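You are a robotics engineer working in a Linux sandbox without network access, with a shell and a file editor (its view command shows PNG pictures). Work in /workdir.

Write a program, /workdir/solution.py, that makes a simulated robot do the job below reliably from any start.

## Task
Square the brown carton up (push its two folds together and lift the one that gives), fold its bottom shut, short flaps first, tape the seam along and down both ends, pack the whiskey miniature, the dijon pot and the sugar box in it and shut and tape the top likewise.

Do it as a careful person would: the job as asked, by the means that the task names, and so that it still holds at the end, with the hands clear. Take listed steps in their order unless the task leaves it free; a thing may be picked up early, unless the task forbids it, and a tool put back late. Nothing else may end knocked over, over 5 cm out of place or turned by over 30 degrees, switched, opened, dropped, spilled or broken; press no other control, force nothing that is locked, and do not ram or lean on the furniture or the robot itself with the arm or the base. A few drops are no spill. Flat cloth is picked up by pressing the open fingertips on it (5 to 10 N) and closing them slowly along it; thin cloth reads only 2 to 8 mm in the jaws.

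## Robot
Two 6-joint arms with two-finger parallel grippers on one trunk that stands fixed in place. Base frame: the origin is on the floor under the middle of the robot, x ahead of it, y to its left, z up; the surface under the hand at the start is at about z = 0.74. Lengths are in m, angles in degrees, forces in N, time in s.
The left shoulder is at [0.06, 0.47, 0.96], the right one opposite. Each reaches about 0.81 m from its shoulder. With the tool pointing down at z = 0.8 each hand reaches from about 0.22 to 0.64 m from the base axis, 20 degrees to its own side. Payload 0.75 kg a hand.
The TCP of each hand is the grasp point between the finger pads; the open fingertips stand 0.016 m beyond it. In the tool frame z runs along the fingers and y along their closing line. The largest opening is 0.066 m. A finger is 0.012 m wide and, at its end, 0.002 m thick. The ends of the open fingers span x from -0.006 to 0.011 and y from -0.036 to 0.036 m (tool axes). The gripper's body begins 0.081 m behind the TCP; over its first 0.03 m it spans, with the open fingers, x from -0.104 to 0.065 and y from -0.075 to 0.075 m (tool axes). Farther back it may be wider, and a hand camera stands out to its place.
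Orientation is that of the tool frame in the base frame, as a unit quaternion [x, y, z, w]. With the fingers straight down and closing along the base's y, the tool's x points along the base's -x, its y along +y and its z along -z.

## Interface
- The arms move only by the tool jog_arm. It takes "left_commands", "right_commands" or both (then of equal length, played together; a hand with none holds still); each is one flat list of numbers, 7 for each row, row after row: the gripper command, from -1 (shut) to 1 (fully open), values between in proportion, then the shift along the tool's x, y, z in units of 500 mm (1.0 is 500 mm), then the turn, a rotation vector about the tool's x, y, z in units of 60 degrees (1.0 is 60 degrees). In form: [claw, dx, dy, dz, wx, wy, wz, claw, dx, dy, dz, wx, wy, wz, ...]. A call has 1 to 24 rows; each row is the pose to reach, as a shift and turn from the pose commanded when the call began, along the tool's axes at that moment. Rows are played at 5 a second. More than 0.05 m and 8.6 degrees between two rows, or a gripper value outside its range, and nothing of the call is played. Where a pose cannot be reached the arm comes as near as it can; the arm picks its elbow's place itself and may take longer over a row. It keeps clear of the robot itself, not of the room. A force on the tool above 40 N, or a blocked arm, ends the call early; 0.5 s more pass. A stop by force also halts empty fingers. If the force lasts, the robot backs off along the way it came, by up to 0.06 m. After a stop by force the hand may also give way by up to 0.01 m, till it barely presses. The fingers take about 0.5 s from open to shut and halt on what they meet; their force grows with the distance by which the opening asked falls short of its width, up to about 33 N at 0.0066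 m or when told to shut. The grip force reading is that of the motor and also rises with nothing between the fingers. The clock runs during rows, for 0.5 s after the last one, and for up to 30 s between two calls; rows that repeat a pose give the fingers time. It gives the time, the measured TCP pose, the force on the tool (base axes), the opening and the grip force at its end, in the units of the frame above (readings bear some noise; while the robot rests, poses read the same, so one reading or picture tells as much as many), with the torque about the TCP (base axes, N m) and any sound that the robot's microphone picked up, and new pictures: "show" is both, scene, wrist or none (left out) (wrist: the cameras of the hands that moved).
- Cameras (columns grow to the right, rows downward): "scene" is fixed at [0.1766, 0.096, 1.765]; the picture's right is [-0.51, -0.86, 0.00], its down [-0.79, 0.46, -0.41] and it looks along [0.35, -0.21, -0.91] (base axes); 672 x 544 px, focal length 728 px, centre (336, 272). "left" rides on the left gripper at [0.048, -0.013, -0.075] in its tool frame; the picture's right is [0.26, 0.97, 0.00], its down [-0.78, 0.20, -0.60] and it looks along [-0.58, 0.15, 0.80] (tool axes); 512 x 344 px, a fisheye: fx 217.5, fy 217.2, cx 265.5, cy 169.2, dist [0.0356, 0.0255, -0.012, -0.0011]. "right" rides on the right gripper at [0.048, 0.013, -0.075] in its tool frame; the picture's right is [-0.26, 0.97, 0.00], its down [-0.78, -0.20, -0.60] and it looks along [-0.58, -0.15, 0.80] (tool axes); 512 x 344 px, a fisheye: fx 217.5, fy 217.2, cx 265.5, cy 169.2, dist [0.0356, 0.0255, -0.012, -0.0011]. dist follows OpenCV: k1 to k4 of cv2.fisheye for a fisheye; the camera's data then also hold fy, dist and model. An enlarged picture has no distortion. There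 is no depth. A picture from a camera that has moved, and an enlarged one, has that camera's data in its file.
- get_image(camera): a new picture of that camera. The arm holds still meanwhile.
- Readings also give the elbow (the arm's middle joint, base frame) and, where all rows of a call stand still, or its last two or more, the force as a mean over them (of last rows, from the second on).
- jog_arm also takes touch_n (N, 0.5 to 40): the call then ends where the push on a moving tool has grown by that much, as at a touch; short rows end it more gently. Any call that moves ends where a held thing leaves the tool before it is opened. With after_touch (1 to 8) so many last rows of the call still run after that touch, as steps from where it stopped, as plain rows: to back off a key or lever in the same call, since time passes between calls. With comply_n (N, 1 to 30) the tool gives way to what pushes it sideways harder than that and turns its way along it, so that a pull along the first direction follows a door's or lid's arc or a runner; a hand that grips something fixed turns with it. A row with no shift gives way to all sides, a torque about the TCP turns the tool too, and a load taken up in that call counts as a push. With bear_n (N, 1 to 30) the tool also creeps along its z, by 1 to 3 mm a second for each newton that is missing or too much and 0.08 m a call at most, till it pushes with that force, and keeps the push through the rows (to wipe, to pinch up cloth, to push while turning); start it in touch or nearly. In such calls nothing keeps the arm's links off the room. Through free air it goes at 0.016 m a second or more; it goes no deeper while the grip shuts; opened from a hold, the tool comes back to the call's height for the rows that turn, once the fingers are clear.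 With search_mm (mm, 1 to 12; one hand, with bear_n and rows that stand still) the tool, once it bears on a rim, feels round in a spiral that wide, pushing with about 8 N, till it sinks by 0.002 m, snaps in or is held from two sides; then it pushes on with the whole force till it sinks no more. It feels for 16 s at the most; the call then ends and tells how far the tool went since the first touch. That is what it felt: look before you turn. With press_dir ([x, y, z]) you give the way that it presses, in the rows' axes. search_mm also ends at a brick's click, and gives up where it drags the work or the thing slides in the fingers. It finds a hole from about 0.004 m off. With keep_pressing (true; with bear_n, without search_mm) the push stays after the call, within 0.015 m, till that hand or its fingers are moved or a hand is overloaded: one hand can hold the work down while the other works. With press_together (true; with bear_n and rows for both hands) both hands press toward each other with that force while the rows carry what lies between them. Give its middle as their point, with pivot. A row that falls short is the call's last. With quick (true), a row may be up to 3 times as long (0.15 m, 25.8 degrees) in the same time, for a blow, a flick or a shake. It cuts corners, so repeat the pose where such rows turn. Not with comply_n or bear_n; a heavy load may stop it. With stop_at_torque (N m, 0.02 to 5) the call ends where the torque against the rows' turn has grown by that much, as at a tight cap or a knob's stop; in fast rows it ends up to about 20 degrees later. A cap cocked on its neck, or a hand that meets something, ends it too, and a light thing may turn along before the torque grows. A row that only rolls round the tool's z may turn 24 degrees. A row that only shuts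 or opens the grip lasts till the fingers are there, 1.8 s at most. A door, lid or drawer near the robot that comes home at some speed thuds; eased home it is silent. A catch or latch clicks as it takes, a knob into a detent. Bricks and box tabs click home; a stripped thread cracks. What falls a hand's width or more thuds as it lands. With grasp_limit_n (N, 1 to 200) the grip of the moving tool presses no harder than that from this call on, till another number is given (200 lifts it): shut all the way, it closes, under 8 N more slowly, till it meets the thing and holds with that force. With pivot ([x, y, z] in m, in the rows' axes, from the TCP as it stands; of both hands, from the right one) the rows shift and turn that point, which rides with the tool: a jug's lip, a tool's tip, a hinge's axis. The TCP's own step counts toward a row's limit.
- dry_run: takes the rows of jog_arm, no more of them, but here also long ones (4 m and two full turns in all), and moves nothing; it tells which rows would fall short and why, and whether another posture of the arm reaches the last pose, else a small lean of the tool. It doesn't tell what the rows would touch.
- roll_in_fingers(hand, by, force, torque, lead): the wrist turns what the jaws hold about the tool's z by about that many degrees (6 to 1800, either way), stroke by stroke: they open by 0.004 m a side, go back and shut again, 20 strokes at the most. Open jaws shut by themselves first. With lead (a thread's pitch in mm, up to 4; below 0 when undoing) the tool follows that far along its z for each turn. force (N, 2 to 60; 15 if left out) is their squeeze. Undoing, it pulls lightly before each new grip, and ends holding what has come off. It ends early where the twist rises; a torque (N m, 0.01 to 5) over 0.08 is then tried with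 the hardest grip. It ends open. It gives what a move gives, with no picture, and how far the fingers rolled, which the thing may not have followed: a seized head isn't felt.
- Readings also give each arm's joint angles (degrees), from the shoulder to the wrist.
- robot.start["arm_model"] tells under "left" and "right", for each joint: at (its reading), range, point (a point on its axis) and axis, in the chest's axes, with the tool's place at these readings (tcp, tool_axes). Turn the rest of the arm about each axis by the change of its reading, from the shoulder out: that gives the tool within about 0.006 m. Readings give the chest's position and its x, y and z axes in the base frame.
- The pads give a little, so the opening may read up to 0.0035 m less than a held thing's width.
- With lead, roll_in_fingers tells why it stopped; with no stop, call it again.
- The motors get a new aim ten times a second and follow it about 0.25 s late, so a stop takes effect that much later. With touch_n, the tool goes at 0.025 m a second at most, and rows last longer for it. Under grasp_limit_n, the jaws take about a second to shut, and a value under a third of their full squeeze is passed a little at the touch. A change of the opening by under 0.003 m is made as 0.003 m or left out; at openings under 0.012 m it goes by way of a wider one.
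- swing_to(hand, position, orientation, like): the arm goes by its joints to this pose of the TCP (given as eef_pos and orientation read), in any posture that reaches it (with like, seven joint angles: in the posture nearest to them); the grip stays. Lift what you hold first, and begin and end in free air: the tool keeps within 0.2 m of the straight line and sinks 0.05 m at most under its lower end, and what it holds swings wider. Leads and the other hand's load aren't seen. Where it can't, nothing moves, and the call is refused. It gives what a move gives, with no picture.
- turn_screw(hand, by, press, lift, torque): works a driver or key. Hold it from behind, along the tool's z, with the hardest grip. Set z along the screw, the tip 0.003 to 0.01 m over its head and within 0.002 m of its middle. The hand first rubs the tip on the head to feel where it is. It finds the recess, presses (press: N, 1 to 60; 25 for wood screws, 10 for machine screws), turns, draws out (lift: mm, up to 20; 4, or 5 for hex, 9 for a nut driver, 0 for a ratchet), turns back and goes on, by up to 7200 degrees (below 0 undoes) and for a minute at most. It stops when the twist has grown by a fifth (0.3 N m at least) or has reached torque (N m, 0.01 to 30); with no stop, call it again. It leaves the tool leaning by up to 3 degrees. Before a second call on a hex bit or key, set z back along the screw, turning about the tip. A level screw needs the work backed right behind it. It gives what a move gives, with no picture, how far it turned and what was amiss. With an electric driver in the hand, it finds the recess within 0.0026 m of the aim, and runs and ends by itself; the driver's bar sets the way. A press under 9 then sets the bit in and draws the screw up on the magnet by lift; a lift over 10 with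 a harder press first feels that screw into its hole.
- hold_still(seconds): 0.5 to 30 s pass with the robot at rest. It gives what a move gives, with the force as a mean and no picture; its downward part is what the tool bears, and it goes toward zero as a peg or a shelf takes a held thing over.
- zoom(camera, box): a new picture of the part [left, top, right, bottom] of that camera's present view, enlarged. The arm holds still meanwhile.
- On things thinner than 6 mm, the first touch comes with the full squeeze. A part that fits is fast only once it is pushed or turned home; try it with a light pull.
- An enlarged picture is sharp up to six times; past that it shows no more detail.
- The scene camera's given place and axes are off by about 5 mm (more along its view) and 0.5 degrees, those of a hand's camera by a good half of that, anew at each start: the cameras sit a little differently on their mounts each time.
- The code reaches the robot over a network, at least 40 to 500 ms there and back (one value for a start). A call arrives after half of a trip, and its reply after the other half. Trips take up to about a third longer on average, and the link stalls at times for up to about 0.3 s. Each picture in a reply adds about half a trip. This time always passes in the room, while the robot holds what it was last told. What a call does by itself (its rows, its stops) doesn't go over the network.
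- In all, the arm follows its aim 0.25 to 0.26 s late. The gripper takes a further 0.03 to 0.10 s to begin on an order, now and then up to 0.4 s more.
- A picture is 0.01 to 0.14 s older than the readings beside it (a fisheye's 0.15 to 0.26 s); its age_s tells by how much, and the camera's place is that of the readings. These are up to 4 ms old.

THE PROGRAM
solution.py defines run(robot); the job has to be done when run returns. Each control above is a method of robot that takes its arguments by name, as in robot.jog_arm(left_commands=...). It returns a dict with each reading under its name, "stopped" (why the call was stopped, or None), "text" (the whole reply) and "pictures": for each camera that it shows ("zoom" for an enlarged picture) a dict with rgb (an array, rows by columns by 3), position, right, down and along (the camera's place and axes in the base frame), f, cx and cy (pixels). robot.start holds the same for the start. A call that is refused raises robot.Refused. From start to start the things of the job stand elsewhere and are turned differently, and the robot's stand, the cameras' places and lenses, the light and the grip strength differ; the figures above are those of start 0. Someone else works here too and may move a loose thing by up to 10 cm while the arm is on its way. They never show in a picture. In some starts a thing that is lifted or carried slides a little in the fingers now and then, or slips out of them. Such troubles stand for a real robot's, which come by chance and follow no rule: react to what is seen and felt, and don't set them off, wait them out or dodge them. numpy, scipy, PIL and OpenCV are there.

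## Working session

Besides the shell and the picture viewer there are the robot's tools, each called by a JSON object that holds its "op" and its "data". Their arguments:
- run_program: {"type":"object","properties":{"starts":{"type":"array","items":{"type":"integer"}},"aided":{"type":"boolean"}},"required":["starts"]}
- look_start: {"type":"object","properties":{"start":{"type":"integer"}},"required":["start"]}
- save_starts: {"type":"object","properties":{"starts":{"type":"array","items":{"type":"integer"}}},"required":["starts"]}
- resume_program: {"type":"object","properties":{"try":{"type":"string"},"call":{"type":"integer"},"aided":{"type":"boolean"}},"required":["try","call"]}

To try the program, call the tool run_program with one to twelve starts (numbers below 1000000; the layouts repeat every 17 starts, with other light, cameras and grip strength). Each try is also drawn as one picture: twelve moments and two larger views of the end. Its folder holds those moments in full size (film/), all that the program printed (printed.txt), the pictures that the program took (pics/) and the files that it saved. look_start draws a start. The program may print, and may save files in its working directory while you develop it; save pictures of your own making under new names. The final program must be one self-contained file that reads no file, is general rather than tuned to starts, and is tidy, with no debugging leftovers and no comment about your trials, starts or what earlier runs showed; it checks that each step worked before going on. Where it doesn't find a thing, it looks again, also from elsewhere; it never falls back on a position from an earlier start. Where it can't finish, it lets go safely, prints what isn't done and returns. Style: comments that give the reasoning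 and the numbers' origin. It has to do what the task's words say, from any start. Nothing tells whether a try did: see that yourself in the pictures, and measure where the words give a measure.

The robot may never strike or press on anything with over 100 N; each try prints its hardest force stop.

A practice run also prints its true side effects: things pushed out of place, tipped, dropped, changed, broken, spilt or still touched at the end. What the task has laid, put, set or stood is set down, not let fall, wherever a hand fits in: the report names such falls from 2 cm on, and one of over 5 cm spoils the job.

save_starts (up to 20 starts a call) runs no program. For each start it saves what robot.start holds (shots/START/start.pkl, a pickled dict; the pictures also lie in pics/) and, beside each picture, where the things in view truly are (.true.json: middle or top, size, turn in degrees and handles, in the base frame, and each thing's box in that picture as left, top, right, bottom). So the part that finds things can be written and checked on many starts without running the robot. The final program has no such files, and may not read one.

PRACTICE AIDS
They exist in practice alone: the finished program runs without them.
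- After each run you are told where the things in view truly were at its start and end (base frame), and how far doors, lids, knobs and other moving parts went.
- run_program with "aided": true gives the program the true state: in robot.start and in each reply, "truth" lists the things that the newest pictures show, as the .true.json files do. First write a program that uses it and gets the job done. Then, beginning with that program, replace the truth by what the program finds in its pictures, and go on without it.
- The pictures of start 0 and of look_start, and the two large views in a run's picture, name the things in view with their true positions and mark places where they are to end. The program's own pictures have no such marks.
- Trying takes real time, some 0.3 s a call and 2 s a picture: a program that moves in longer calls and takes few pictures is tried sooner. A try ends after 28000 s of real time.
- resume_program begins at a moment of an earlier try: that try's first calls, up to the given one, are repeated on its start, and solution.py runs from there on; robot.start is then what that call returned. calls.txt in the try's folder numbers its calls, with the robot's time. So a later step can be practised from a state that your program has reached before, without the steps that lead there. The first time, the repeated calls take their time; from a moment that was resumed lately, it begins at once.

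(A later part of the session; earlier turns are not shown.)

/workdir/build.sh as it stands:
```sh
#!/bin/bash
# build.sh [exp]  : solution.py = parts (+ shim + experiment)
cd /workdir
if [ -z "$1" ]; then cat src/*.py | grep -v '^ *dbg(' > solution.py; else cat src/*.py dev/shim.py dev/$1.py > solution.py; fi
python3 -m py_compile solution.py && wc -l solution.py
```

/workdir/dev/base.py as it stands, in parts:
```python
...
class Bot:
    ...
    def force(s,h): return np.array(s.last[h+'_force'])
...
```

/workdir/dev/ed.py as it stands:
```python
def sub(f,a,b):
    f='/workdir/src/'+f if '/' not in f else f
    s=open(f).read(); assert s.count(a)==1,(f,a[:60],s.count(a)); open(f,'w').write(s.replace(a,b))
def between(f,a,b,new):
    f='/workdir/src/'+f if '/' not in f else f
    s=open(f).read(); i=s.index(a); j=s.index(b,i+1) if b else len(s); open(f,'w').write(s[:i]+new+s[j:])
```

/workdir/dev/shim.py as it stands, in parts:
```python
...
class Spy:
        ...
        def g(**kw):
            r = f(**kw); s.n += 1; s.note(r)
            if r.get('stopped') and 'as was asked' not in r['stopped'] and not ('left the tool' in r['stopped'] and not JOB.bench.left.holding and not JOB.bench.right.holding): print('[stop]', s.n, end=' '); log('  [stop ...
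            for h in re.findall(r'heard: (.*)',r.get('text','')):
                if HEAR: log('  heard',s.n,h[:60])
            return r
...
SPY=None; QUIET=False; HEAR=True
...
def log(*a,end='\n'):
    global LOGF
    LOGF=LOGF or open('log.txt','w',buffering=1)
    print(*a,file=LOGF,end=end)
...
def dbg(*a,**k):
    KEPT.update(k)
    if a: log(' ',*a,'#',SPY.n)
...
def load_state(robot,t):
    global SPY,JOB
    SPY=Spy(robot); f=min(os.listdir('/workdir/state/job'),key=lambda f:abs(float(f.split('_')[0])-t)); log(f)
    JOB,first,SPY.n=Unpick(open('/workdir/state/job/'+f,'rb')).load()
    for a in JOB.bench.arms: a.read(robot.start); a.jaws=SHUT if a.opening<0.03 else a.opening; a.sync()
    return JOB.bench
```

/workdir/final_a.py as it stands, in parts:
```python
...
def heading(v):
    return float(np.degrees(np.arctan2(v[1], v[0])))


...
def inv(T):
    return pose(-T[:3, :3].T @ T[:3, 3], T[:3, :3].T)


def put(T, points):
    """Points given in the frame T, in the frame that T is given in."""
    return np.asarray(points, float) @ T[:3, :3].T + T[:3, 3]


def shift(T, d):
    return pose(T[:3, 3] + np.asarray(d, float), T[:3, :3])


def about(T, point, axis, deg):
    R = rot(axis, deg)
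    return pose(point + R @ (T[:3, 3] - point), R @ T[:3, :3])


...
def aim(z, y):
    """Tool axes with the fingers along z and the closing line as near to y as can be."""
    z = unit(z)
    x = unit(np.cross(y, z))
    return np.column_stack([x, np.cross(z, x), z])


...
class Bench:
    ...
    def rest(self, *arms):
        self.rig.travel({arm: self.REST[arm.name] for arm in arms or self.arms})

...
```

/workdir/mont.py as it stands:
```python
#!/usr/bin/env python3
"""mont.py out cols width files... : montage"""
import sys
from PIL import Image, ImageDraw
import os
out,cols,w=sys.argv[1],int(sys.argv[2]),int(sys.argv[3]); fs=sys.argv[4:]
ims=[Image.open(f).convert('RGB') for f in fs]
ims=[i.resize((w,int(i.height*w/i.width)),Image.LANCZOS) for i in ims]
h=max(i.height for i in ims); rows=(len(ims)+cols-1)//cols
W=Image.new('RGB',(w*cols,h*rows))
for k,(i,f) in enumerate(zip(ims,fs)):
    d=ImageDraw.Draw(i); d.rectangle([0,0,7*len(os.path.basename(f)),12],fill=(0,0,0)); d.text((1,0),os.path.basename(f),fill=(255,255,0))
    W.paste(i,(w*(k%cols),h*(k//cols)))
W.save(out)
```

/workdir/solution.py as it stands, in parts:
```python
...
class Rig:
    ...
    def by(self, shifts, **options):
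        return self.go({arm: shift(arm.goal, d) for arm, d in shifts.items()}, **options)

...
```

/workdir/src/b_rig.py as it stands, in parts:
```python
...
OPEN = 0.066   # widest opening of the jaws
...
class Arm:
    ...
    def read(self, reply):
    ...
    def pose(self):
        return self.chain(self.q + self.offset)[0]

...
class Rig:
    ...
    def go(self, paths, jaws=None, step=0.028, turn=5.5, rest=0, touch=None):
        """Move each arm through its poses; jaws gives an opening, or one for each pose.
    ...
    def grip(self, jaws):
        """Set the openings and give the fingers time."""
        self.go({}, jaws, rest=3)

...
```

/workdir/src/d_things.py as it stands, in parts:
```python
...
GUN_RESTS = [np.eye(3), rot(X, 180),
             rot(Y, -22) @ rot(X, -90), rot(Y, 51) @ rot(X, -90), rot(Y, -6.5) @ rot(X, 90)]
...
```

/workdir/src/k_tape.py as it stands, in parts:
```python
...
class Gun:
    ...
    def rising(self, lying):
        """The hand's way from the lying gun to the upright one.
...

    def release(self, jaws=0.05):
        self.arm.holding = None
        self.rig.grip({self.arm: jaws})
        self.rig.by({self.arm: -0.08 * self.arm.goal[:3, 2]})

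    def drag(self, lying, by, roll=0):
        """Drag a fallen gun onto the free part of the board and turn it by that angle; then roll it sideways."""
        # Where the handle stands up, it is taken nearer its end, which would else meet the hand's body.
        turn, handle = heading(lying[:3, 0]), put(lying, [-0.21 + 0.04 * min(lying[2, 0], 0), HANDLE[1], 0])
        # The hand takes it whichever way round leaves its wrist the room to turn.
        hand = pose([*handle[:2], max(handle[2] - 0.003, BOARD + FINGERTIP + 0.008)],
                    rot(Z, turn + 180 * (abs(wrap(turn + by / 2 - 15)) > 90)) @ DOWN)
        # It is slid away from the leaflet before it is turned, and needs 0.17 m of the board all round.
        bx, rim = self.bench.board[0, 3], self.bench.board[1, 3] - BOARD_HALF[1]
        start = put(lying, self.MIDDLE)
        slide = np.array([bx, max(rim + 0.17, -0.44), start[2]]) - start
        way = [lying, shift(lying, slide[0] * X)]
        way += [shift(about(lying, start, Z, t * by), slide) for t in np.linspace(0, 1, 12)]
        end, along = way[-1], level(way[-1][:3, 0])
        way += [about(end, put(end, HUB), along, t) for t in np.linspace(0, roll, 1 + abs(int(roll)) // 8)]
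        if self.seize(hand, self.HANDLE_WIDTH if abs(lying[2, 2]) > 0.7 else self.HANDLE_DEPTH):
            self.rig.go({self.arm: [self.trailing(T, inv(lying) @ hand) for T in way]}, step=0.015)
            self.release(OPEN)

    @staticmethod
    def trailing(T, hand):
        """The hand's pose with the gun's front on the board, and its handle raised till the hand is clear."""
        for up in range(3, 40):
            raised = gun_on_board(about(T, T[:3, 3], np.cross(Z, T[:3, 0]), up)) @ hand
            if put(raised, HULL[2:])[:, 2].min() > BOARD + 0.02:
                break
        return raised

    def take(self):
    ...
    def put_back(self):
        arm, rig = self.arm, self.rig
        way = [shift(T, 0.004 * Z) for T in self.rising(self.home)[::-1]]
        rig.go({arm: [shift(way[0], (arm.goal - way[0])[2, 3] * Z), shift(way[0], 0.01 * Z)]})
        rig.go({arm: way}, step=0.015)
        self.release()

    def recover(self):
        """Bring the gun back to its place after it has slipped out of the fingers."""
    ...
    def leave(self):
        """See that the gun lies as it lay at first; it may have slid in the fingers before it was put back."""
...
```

```bash
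cd /workdir && python3 - <<'E'
import sys; sys.path.insert(0,'dev')
from ed import *
sub('k_tape.py',"""        rig.go({arm: way}, step=0.015)
        self.release()

    def recover""","""        rig.go({arm: way[:-2]}, step=0.015)
        # If it has slid toward the fingertips, it lands early.
        dbg('put', arm.force.round())
        rig.go({arm: way[-2:]}, step=0.005, touch=22)
        dbg('put', arm.force.round(), round((arm.pose - way[-1])[2, 3] * 1e3))
        self.release()

    def recover""")
E
cat > dev/exp.py <<'E'
def run(robot):
    global HEAR
    b=load_state(robot,1458); g=JOB.gun; rig=b.rig; a=b.right; HEAR=False
    def kind(T): return 'A' if T[2,2]>0.7 else 'B' if T[2,2]<-0.7 else 'D' if T[2,1]>0 else 'C' if T[2,0]>0 else 'E'
    old=Gun.find
    def find(s):
        n=SPY.n; T=old(s); t=SPY.fresh.get('red tape gun') or {}
        log('  find',kind(T),put(T,[-0.1425,0.0515,0]),round(heading(T[:3,0])),'true',t.get('centre'),t.get('yaw'),t.get('tilt'),'calls',SPY.n-n,'#',SPY.n); return T
    Gun.find=find
    try:
        b.rest()
        log('MAKE D'); T=g.find(); g.drag(T,-heading(T[:3,0]),88); g.recover(); g.leave()
    except Exception: log(traceback.format_exc())
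E
./build.sh exp
```

```text
2509 solution.py
```

{"op": "resume_program", "data": {"try": "135_start118", "call": 843, "aided": true}}

```text
start 118: the program ran to its end; ended at 1703 s after 121 calls; force stops 0; side effects: none; picture: runs/148_start118/film.png
truly, at the start (base frame, m): brown carton middle [0.322, -0.195, 0.754], turned -90.0 degrees; whiskey miniature middle [0.315, 0.219, 0.759], turned 180.0 degrees; brown carton inside top [0.277, -0.195, 0.825], turned -90.0 degrees; dijon pot middle [0.239, -0.009, 0.785], turned 82.0 degrees; sugar box middle [0.479, -0.018, 0.791], turned -65.0 degrees; brown carton left wall middle [0.322, -0.165, 0.76], turned to 2.0 degrees (shut 90.0, open 0.0); brown carton left top flap middle [0.405, -0.165, 0.76], turned to 0.0 degrees (shut 90.0, open 0.0); brown carton left bottom flap middle [0.24, -0.165, 0.76], turned to 0.0 degrees (shut 90.0, open 0.0); brown carton front top flap middle [0.408, -0.195, 0.754], turned to 0.0 degrees (shut 90.0, open 0.0); brown carton back wall middle [0.322, -0.335, 0.763], turned to 178.0 degrees (shut 90.0, open 0.0); grey packing board middle [0.347, -0.265, 0.746], turned -90.0 degrees; brown carton back bottom flap middle [0.236, -0.335, 0.763], turned to 0.0 degrees (shut 90.0, open 0.0); brown carton front bottom flap middle [0.236, -0.195, 0.754], turned to 0.0 degrees (shut 90.0, open 0.0); brown carton back top flap middle [0.408, -0.335, 0.763], turned to 0.0 degrees (shut 90.0, open 0.0); carton leaflet middle [0.676, -0.221, 0.873], turned -97.0 degrees
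truly, at the end (base frame, m): brown carton middle [0.375, -0.127, 0.805], turned -178.0 degrees; red tape gun middle [0.346, -0.579, 0.781], turned 0.0 degrees; grey packing board middle [0.347, -0.265, 0.746], turned -90.0 degrees
truly, parts that move: brown carton left wall turns from 90 (shut) to 0 (open) degrees: 2 at the start, 2 to 87.3 on the way, 87.3 at the end; brown carton left top flap turns from 90 (shut) to 0 (open) degrees: 0 at the start, 0 to 90.5 on the way, 90.4 at the end; brown carton left bottom flap turns from 90 (shut) to 0 (open) degrees: 0 at the start, 0 to 0 on the way, 0 at the end; brown carton front top flap turns from 90 (shut) to 0 (open) degrees: 0 at the start, 0 to 90.2 on the way, 90 at the end; brown carton back wall turns from 90 (shut) to 0 (open) degrees: 178 at the start, 92.7 to 178 on the way, 92.7 at the end; brown carton back bottom flap turns from 90 (shut) to 0 (open) degrees: 0 at the start, 0 to 0 on the way, 0 at the end; brown carton front bottom flap turns from 90 (shut) to 0 (open) degrees: 0 at the start, 0 to 90 on the way, 89.9 at the end; brown carton back top flap turns from 90 (shut) to 0 (open) degrees: 0 at the start, 0 to 90.2 on the way, 89.7 at the end
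```

```bash
cd /workdir && cat $(ls -d runs/* | tail -1)/log.txt | cut -c1-170 | awk '/^  fg/{printf "%s ",$2; next}{print}'
```

```text
1458.0_0.3585_-0.1180.pkl
MAKE D
0.88   find A [ 0.372 -0.575  0.779] 0 true [0.364, -0.576, 0.781] 0.0 0 calls 6 # 854
0.76   find D [ 0.363 -0.525  0.796] 42 true [0.356, -0.523, 0.798] 43.0 90 calls 5 # 876
0.88   find D [ 0.355 -0.439  0.796] 1 true [0.346, -0.438, 0.798] 0.0 90 calls 6 # 892
0.77   find E [ 0.395 -0.496  0.838] 4 true [0.388, -0.496, 0.839] 4.0 90 calls 6 # 908
0.87   find A [ 0.341 -0.503  0.78 ] 49 true [0.334, -0.502, 0.781] 49.0 0 calls 6 # 924
0.87   find A [ 0.352 -0.428  0.78 ] 1 true [0.345, -0.429, 0.781] 1.0 0 calls 6 # 941
  put [ 9. -4. -7.] # 955
  put [ 3. -2.  3.] -1 # 956
0.88   find A [ 0.353 -0.577  0.781] 0 true [0.346, -0.579, 0.781] 0.0 0 calls 6 # 964
  gun off 1 0 # 964
```

```bash
cd /workdir && ls runs/148_start118/film; ls runs/148_start118/pics | grep png | sort -n | tail -14 | tr '\n' ' '; python3 mont.py v/a.png 4 380 $(ls runs/148_start118/film/*.png | sed -n 3,10p)
```

```text
00_1457s.png
01_1470s.png
02_1470s.png
03_1514s.png
04_1546s.png
05_1579s.png
06_1579s.png
07_1615s.png
08_1646s.png
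09_1696s.png
10_1696s.png
11_1703s.png
912_scene.png 917_right.png 935_scene.png 939_right.png 950_scene.png 955_right.png 966_scene.png 971_right.png 982_scene.png 987_right.png 999_scene.png 1004_right.png 1022_scene.png 1027_right.png 
```

View /workdir/v/a.png

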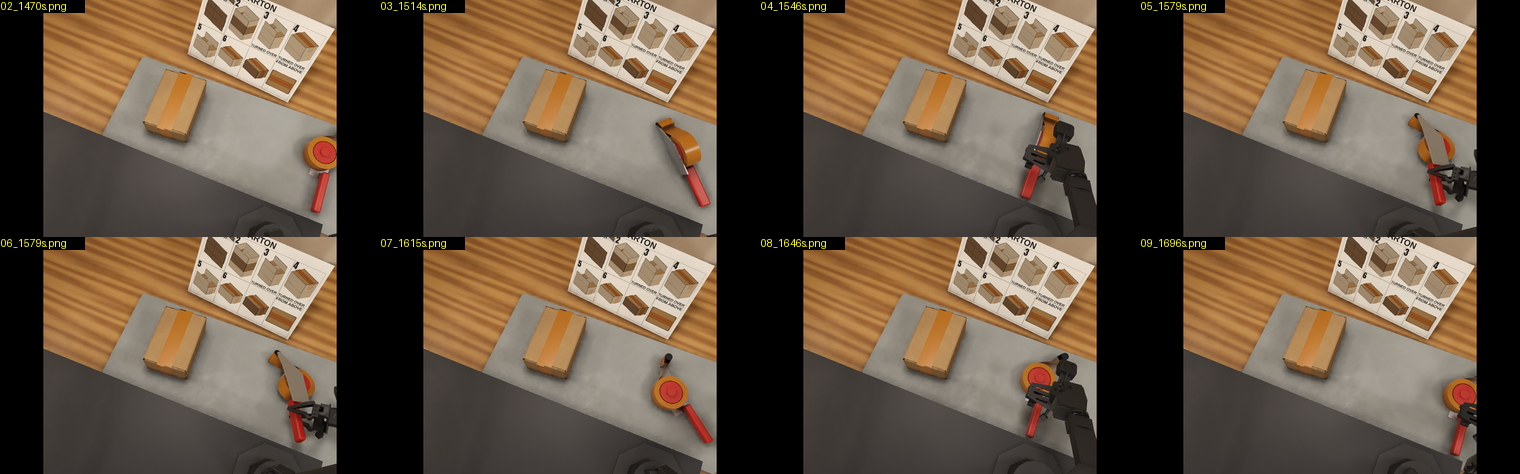

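```bash
cd /workdir && awk '$1>=885 && $1<=925' runs/148_start118/calls.txt | tr '\n' ';'; python3 mont.py v/a.png 3 500 runs/148_start118/pics/{966_scene,971_right,982_scene}.png
```

```text
885 1544.2 s jog_arm;886 1545.5 s jog_arm;887 1545.5 s get_image;888 1551.2 s jog_arm;889 1552.4 s jog_arm;890 1553.3 s jog_arm;891 1554.1 s jog_arm;892 1554.2 s get_image;893 1559.0 s jog_arm;894 1561.0 s jog_arm;895 1562.0 s jog_arm;896 1562.8 s jog_arm;897 1567.3 s jog_arm;898 1568.9 s jog_arm;899 1572.7 s jog_arm;900 1576.5 s jog_arm;901 1578.1 s jog_arm;902 1579.3 s jog_arm;903 1579.4 s get_image;904 1585.1 s jog_arm;905 1588.2 s jog_arm;906 1589.0 s jog_arm;907 1589.8 s jog_arm;908 1589.9 s get_image;909 1594.3 s jog_arm;910 1595.3 s jog_arm;911 1596.1 s jog_arm;912 1596.9 s jog_arm;913 1601.4 s jog_arm;914 1603.0 s jog_arm;915 1607.5 s jog_arm;916 1611.7 s jog_arm;917 1613.5 s jog_arm;918 1614.8 s jog_arm;919 1614.9 s get_image;920 1618.8 s jog_arm;921 1621.8 s jog_arm;922 1622.6 s jog_arm;923 1623.4 s jog_arm;924 1623.5 s get_image;925 1625.9 s jog_arm;
```

View /workdir/v/a.png

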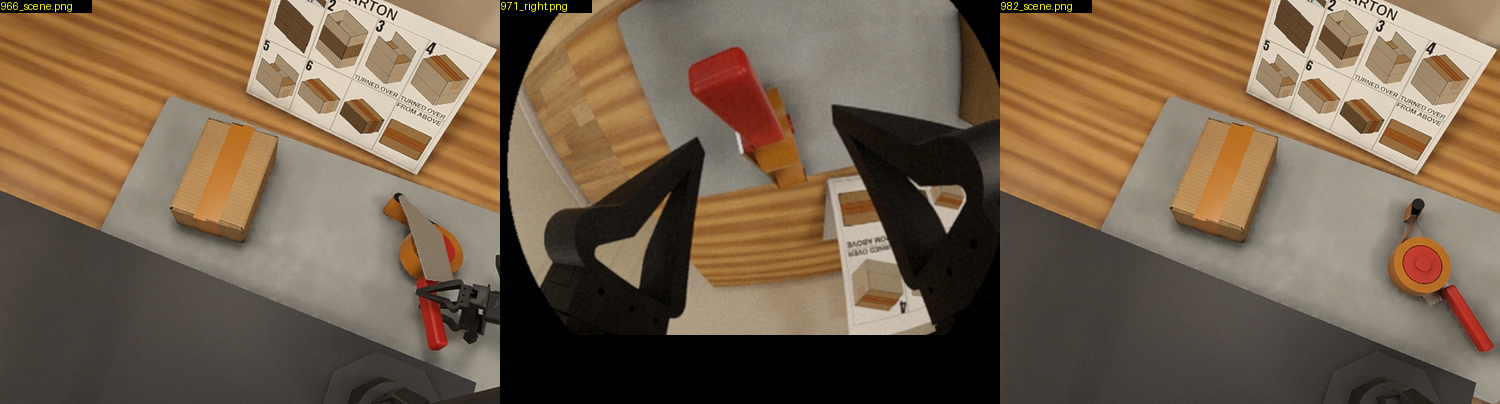

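```bash
cd /workdir && python3 - <<'E'
import sys; sys.path.insert(0,'dev')
from ed import *
sub('k_tape.py',"""            self.rig.go({self.arm: [self.trailing(T, inv(lying) @ hand) for T in way]}, step=0.015)
            self.release(OPEN)
""","""            self.rig.go({self.arm: [self.trailing(T, inv(lying) @ hand) for T in way]}, step=0.015)
            self.release(OPEN)
""")
between('k_tape.py',"    def release(self","    def drag(self",'''    def release(self, jaws=0.05):
        """Let go and lift off. A leaning hand is righted first, or its lower finger would drag the handle along."""
        arm = self.arm
        arm.holding = None
        self.rig.grip({arm: jaws})
        fingers = arm.goal[:3, 2]
        righted = pose(arm.goal[:3, 3] - 0.05 * fingers, aim(-Z, arm.goal[:3, 1] + np.cross(fingers, arm.goal[:3, 0])))
        self.rig.go({arm: [righted, shift(righted, 0.03 * Z)]})

''')
E
python3 - <<'E'
import re
p='/workdir/src/k_tape.py'; s=open(p).read()
s=s.replace("""        fingers = arm.goal[:3, 2]
        righted = pose(arm.goal[:3, 3] - 0.05 * fingers, aim(-Z, arm.goal[:3, 1] + np.cross(fingers, arm.goal[:3, 0])))
""","""        righted = pose(put(arm.goal, -0.05 * Z), aim(-Z, np.cross(-Z, arm.goal[:3, 0])))
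""")
open(p,'w').write(s)
p='/workdir/dev/exp.py'; s=open(p).read()
s=s.replace("g.recover(); g.leave()\n","""g.recover(); g.leave()
        for h,rx in ((0,0),(0.03,-5)):
            log('DROP'); g.take(); T=shift(g.rising(g.home)[-1],h*Z); rig.go({a:about(T,T[:3,3],X,rx)}); a.holding=None; rig.grip({a:OPEN}); SPY.hold_still(seconds=1); g.recover()
""")
open(p,'w').write(s)
E
./build.sh exp
```

```text
2514 solution.py
```

{"op": "resume_program", "data": {"try": "135_start118", "call": 843, "aided": true}}

```text
start 118: the program ran to its end; ended at 1947 s after 236 calls; force stops 0; side effects: none; picture: runs/149_start118/film.png
truly, at the start (base frame, m): brown carton middle [0.322, -0.195, 0.754], turned -90.0 degrees; whiskey miniature middle [0.315, 0.219, 0.759], turned 180.0 degrees; brown carton inside top [0.277, -0.195, 0.825], turned -90.0 degrees; dijon pot middle [0.239, -0.009, 0.785], turned 82.0 degrees; sugar box middle [0.479, -0.018, 0.791], turned -65.0 degrees; brown carton left wall middle [0.322, -0.165, 0.76], turned to 2.0 degrees (shut 90.0, open 0.0); brown carton left top flap middle [0.405, -0.165, 0.76], turned to 0.0 degrees (shut 90.0, open 0.0); brown carton left bottom flap middle [0.24, -0.165, 0.76], turned to 0.0 degrees (shut 90.0, open 0.0); brown carton front top flap middle [0.408, -0.195, 0.754], turned to 0.0 degrees (shut 90.0, open 0.0); brown carton back wall middle [0.322, -0.335, 0.763], turned to 178.0 degrees (shut 90.0, open 0.0); grey packing board middle [0.347, -0.265, 0.746], turned -90.0 degrees; brown carton back bottom flap middle [0.236, -0.335, 0.763], turned to 0.0 degrees (shut 90.0, open 0.0); brown carton front bottom flap middle [0.236, -0.195, 0.754], turned to 0.0 degrees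 (shut 90.0, open 0.0); brown carton back top flap middle [0.408, -0.335, 0.763], turned to 0.0 degrees (shut 90.0, open 0.0); carton leaflet middle [0.676, -0.221, 0.873], turned -97.0 degrees
truly, at the end (base frame, m): brown carton middle [0.375, -0.127, 0.805], turned -178.0 degrees; red tape gun middle [0.346, -0.578, 0.781], turned -1.0 degrees; grey packing board middle [0.347, -0.265, 0.746], turned -90.0 degrees
truly, parts that move: brown carton left wall turns from 90 (shut) to 0 (open) degrees: 2 at the start, 2 to 87.3 on the way, 87.3 at the end; brown carton left top flap turns from 90 (shut) to 0 (open) degrees: 0 at the start, 0 to 90.5 on the way, 90.4 at the end; brown carton left bottom flap turns from 90 (shut) to 0 (open) degrees: 0 at the start, 0 to 0 on the way, 0 at the end; brown carton front top flap turns from 90 (shut) to 0 (open) degrees: 0 at the start, 0 to 90.2 on the way, 89.8 at the end; brown carton back wall turns from 90 (shut) to 0 (open) degrees: 178 at the start, 92.7 to 178 on the way, 92.7 at the end; brown carton back bottom flap turns from 90 (shut) to 0 (open) degrees: 0 at the start, 0 to 0 on the way, 0 at the end; brown carton front bottom flap turns from 90 (shut) to 0 (open) degrees: 0 at the start, 0 to 90 on the way, 89.8 at the end; brown carton back top flap turns from 90 (shut) to 0 (open) degrees: 0 at the start, 0 to 90.2 on the way, 89.2 at the end
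```

```bash
cd /workdir && cat $(ls -d runs/* | tail -1)/log.txt | cut -c1-170 | awk '/^  fg/{printf "%s ",$2; next}{print}'
```

```text
1458.0_0.3585_-0.1180.pkl
MAKE D
0.87   find A [ 0.371 -0.574  0.78 ] 0 true [0.364, -0.576, 0.781] 0.0 0 calls 6 # 854
0.83   find A [ 0.336 -0.38   0.78 ] 20 true [0.329, -0.38, 0.781] 19.0 0 calls 6 # 880
  put [10. -4. -7.] # 894
  put [ 4. -1.  5.] -1 # 895
0.86   find A [ 0.353 -0.578  0.781] -1 true [0.346, -0.58, 0.781] -1.0 0 calls 6 # 903
  gun off 1 1 # 903
DROP
0.87   find A [ 0.353 -0.578  0.781] 0 true [0.346, -0.58, 0.781] -1.0 0 calls 5 # 908
0.76   find C [ 0.44  -0.437  0.801] -177 true [0.432, -0.436, 0.808] -177.0 90 calls 6 # 936
0.78   find C [ 0.348 -0.424  0.802] -72 true [0.339, -0.422, 0.801] -71.0 90 calls 5 # 953
0.87   find A [ 0.341 -0.457  0.781] -10 true [0.333, -0.459, 0.781] -10.0 0 calls 6 # 970
  put [10. -4. -7.] # 987
  put [ 2. -1.  2.] 0 # 988
DROP
0.86   find A [ 0.353 -0.576  0.781] 0 true [0.346, -0.578, 0.781] 0.0 0 calls 7 # 997
0.78   find C [ 0.434 -0.446  0.795] 180 true [0.425, -0.445, 0.798] 179.0 90 calls 6 # 1025
0.8   find C [ 0.355 -0.437  0.8  ] -70 true [0.344, -0.436, 0.801] -72.0 90 calls 5 # 1043
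0.86   find A [ 0.345 -0.456  0.779] -11 true [0.338, -0.458, 0.781] -11.0 0 calls 6 # 1061
  put [ 8. -4. -6.] # 1076
  put [2. 0. 4.] -2 # 1077
```

```bash
cd /workdir && python3 - <<'E'
import sys; sys.path.insert(0,'dev')
from ed import *
between('k_tape.py',"    def release(self","    def drag(self",'''    def release(self, jaws=0.05):
        self.arm.holding = None
        self.rig.grip({self.arm: jaws})
        self.rig.by({self.arm: -0.08 * self.arm.goal[:3, 2]})

''')
E
./build.sh && cp solution.py final_b.py && awk 'length>120' solution.py; python3 -m pyflakes solution.py 2>/dev/null; sed -n '/^class Gun/,/def is_raised/p' solution.py
```

```text
2345 solution.py
class Gun:
    GRIP = pose([-0.2, 0.0345, -0.003], DOWN)  # the hand on the handle, next to the frame
    HANDLE_WIDTH, HANDLE_DEPTH = 0.021, 0.03
    MIDDLE = np.array([-0.14, 0.04, 0.0])
    ROLLER = 0.012  # its radius with the tape on it
    UPRIGHT = np.column_stack([-Z, X, -Y])  # roller down, tape roll away from the robot

    def __init__(self, bench):
        self.bench, self.rig, self.sight, self.arm = bench, bench.rig, bench.sight, bench.right
        self.home = None       # where it lay at first
        self.hand = self.GRIP  # the hand's pose in the gun's frame

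    def find(self):
        """Look down on the gun from close by: where it seems to be, where it lay, then all over the right side."""
        middle, board = self.MIDDLE, self.bench.board
        found = find_gun(self.sight.picture('scene'))
        places = [put(found[0], middle)] if found and found[1] > 0.4 else []
        places += [] if self.home is None else [put(self.home, middle)]
        places += [put(board, [x, y, 0.03]) for y in (-0.31, -0.45, -0.17) for x in (0, -0.12, 0.12)]
        for place in places:
            for _ in range(3):
                if place[0] > board[0, 3] + BOARD_HALF[0]:
                    break  # that is where the leaflet stands
                # Standing on its nose, the gun is 0.22 m high.
                self.rig.travel({self.arm: self.arm.viewing(place, 0.3 * Z - 0.05 * X)}, {self.arm: OPEN}, BOARD + 0.23)
                T, quality = find_gun(self.sight.picture('right')) or (None, 0)
                if quality < 0.5:
                    break
                if norm((put(T, middle) - place)[:2]) < 0.05:
                    return T
                place = put(T, middle)
        raise Trouble('the tape gun is not to be found')

    def rising(self, lying):
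        """The hand's way from the lying gun to the upright one.

        Lifted level, the gun would swivel in the fingers; so it is raised about its nose,
        which stays on the board till the gun hangs steeply, and swung round on it.
        """
        nose, turn = lying[:2, 3], heading(lying[:3, 0])
        spot = np.array([0.4, -0.44])  # ahead of the shoulder, where the wrist can point at the carton
        stages = [(nose, turn, up) for up in (0, 5, 10, 20)]
        stages += [(nose + t * (spot - nose), turn + t * (-90 - turn), min(40, 28 + 40 * t))
                   for t in np.linspace(0, 1, 10)]
        stages += [(spot, -90, up) for up in range(45, 91, 5)]
        return [pose([*p, BOARD + GUN_HALF_WIDTH * cos(up) + self.ROLLER * sin(up) + max(0, up - 70) * 0.0015],
                     rot(Z, t) @ rot(Y, up)) @ self.GRIP for p, t, up in stages]

    def seize(self, T, width=HANDLE_WIDTH):
        """Grip the handle with the hand at T; False if it is not there."""
        arm, rig = self.arm, self.rig
        rig.travel({arm: shift(T, 0.08 * Z)}, {arm: width + 0.029}, Goods.LOW)
        if rig.feel(arm, T, 12, 0.004) < 0.004:
            rig.grip({arm: SHUT})
            if abs(arm.opening - width) < 0.004:
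                arm.holding, self.hand = 'tape gun', self.GRIP
                return True
        self.release(OPEN)
        return False

    def release(self, jaws=0.05):
        self.arm.holding = None
        self.rig.grip({self.arm: jaws})
        self.rig.by({self.arm: -0.08 * self.arm.goal[:3, 2]})

    def drag(self, lying, by, roll=0):
        """Drag a fallen gun onto the free part of the board and turn it by that angle; then roll it sideways."""
        # Where the handle stands up, it is taken nearer its end, which would else meet the hand's body.
        turn, handle = heading(lying[:3, 0]), put(lying, [-0.21 + 0.04 * min(lying[2, 0], 0), HANDLE[1], 0])
        # The hand takes it whichever way round leaves its wrist the room to turn.
        hand = pose([*handle[:2], max(handle[2] - 0.003, BOARD + FINGERTIP + 0.008)],
                    rot(Z, turn + 180 * (abs(wrap(turn + by / 2 - 15)) > 90)) @ DOWN)
        # It is slid away from the leaflet before it is turned, and needs 0.17 m of the board all round.
        bx, rim = self.bench.board[0, 3], self.bench.board[1, 3] - BOARD_HALF[1]
        start = put(lying, self.MIDDLE)
        slide = np.array([bx, max(rim + 0.17, -0.44), start[2]]) - start
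        way = [lying, shift(lying, slide[0] * X)]
        way += [shift(about(lying, start, Z, t * by), slide) for t in np.linspace(0, 1, 12)]
        end, along = way[-1], level(way[-1][:3, 0])
        way += [about(end, put(end, HUB), along, t) for t in np.linspace(0, roll, 1 + abs(int(roll)) // 8)]
        if self.seize(hand, self.HANDLE_WIDTH if abs(lying[2, 2]) > 0.7 else self.HANDLE_DEPTH):
            self.rig.go({self.arm: [self.trailing(T, inv(lying) @ hand) for T in way]}, step=0.015)
            self.release(OPEN)

    @staticmethod
    def trailing(T, hand):
        """The hand's pose with the gun's front on the board, and its handle raised till the hand is clear."""
        for up in range(3, 40):
            raised = gun_on_board(about(T, T[:3, 3], np.cross(Z, T[:3, 0]), up)) @ hand
            if put(raised, HULL[2:])[:, 2].min() > BOARD + 0.02:
                break
        return raised

    def take(self):
        for _ in range(9):
            T = self.find()
            turn, way = heading(T[:3, 0]), self.rising(T)
            if not -100 < turn < 30:
                # It has fallen the wrong way round; the wrist can turn it back by 110 degrees at a time.
                self.drag(T, np.clip(wrap(-turn if 0 < turn < 145 else -70 - turn), -110, 110))
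            elif T[2, 2] < 0.7:
                # A quarter turn at a time, with the hand leaning away from the carton. Off an edge it tips
                # by itself; off its broad hub it has to be turned all the way.
                self.drag(T, -turn, 88 if T[2, 2] < -0.7 else 65)
            elif self.seize(way[0]):
                self.home = T if self.home is None else self.home
                self.rig.go({self.arm: way}, step=0.015)
                return self.rig.by({self.arm: 0.08 * Z})
        raise Trouble('the hand does not get hold of the tape gun')

    def is_raised(self):
```

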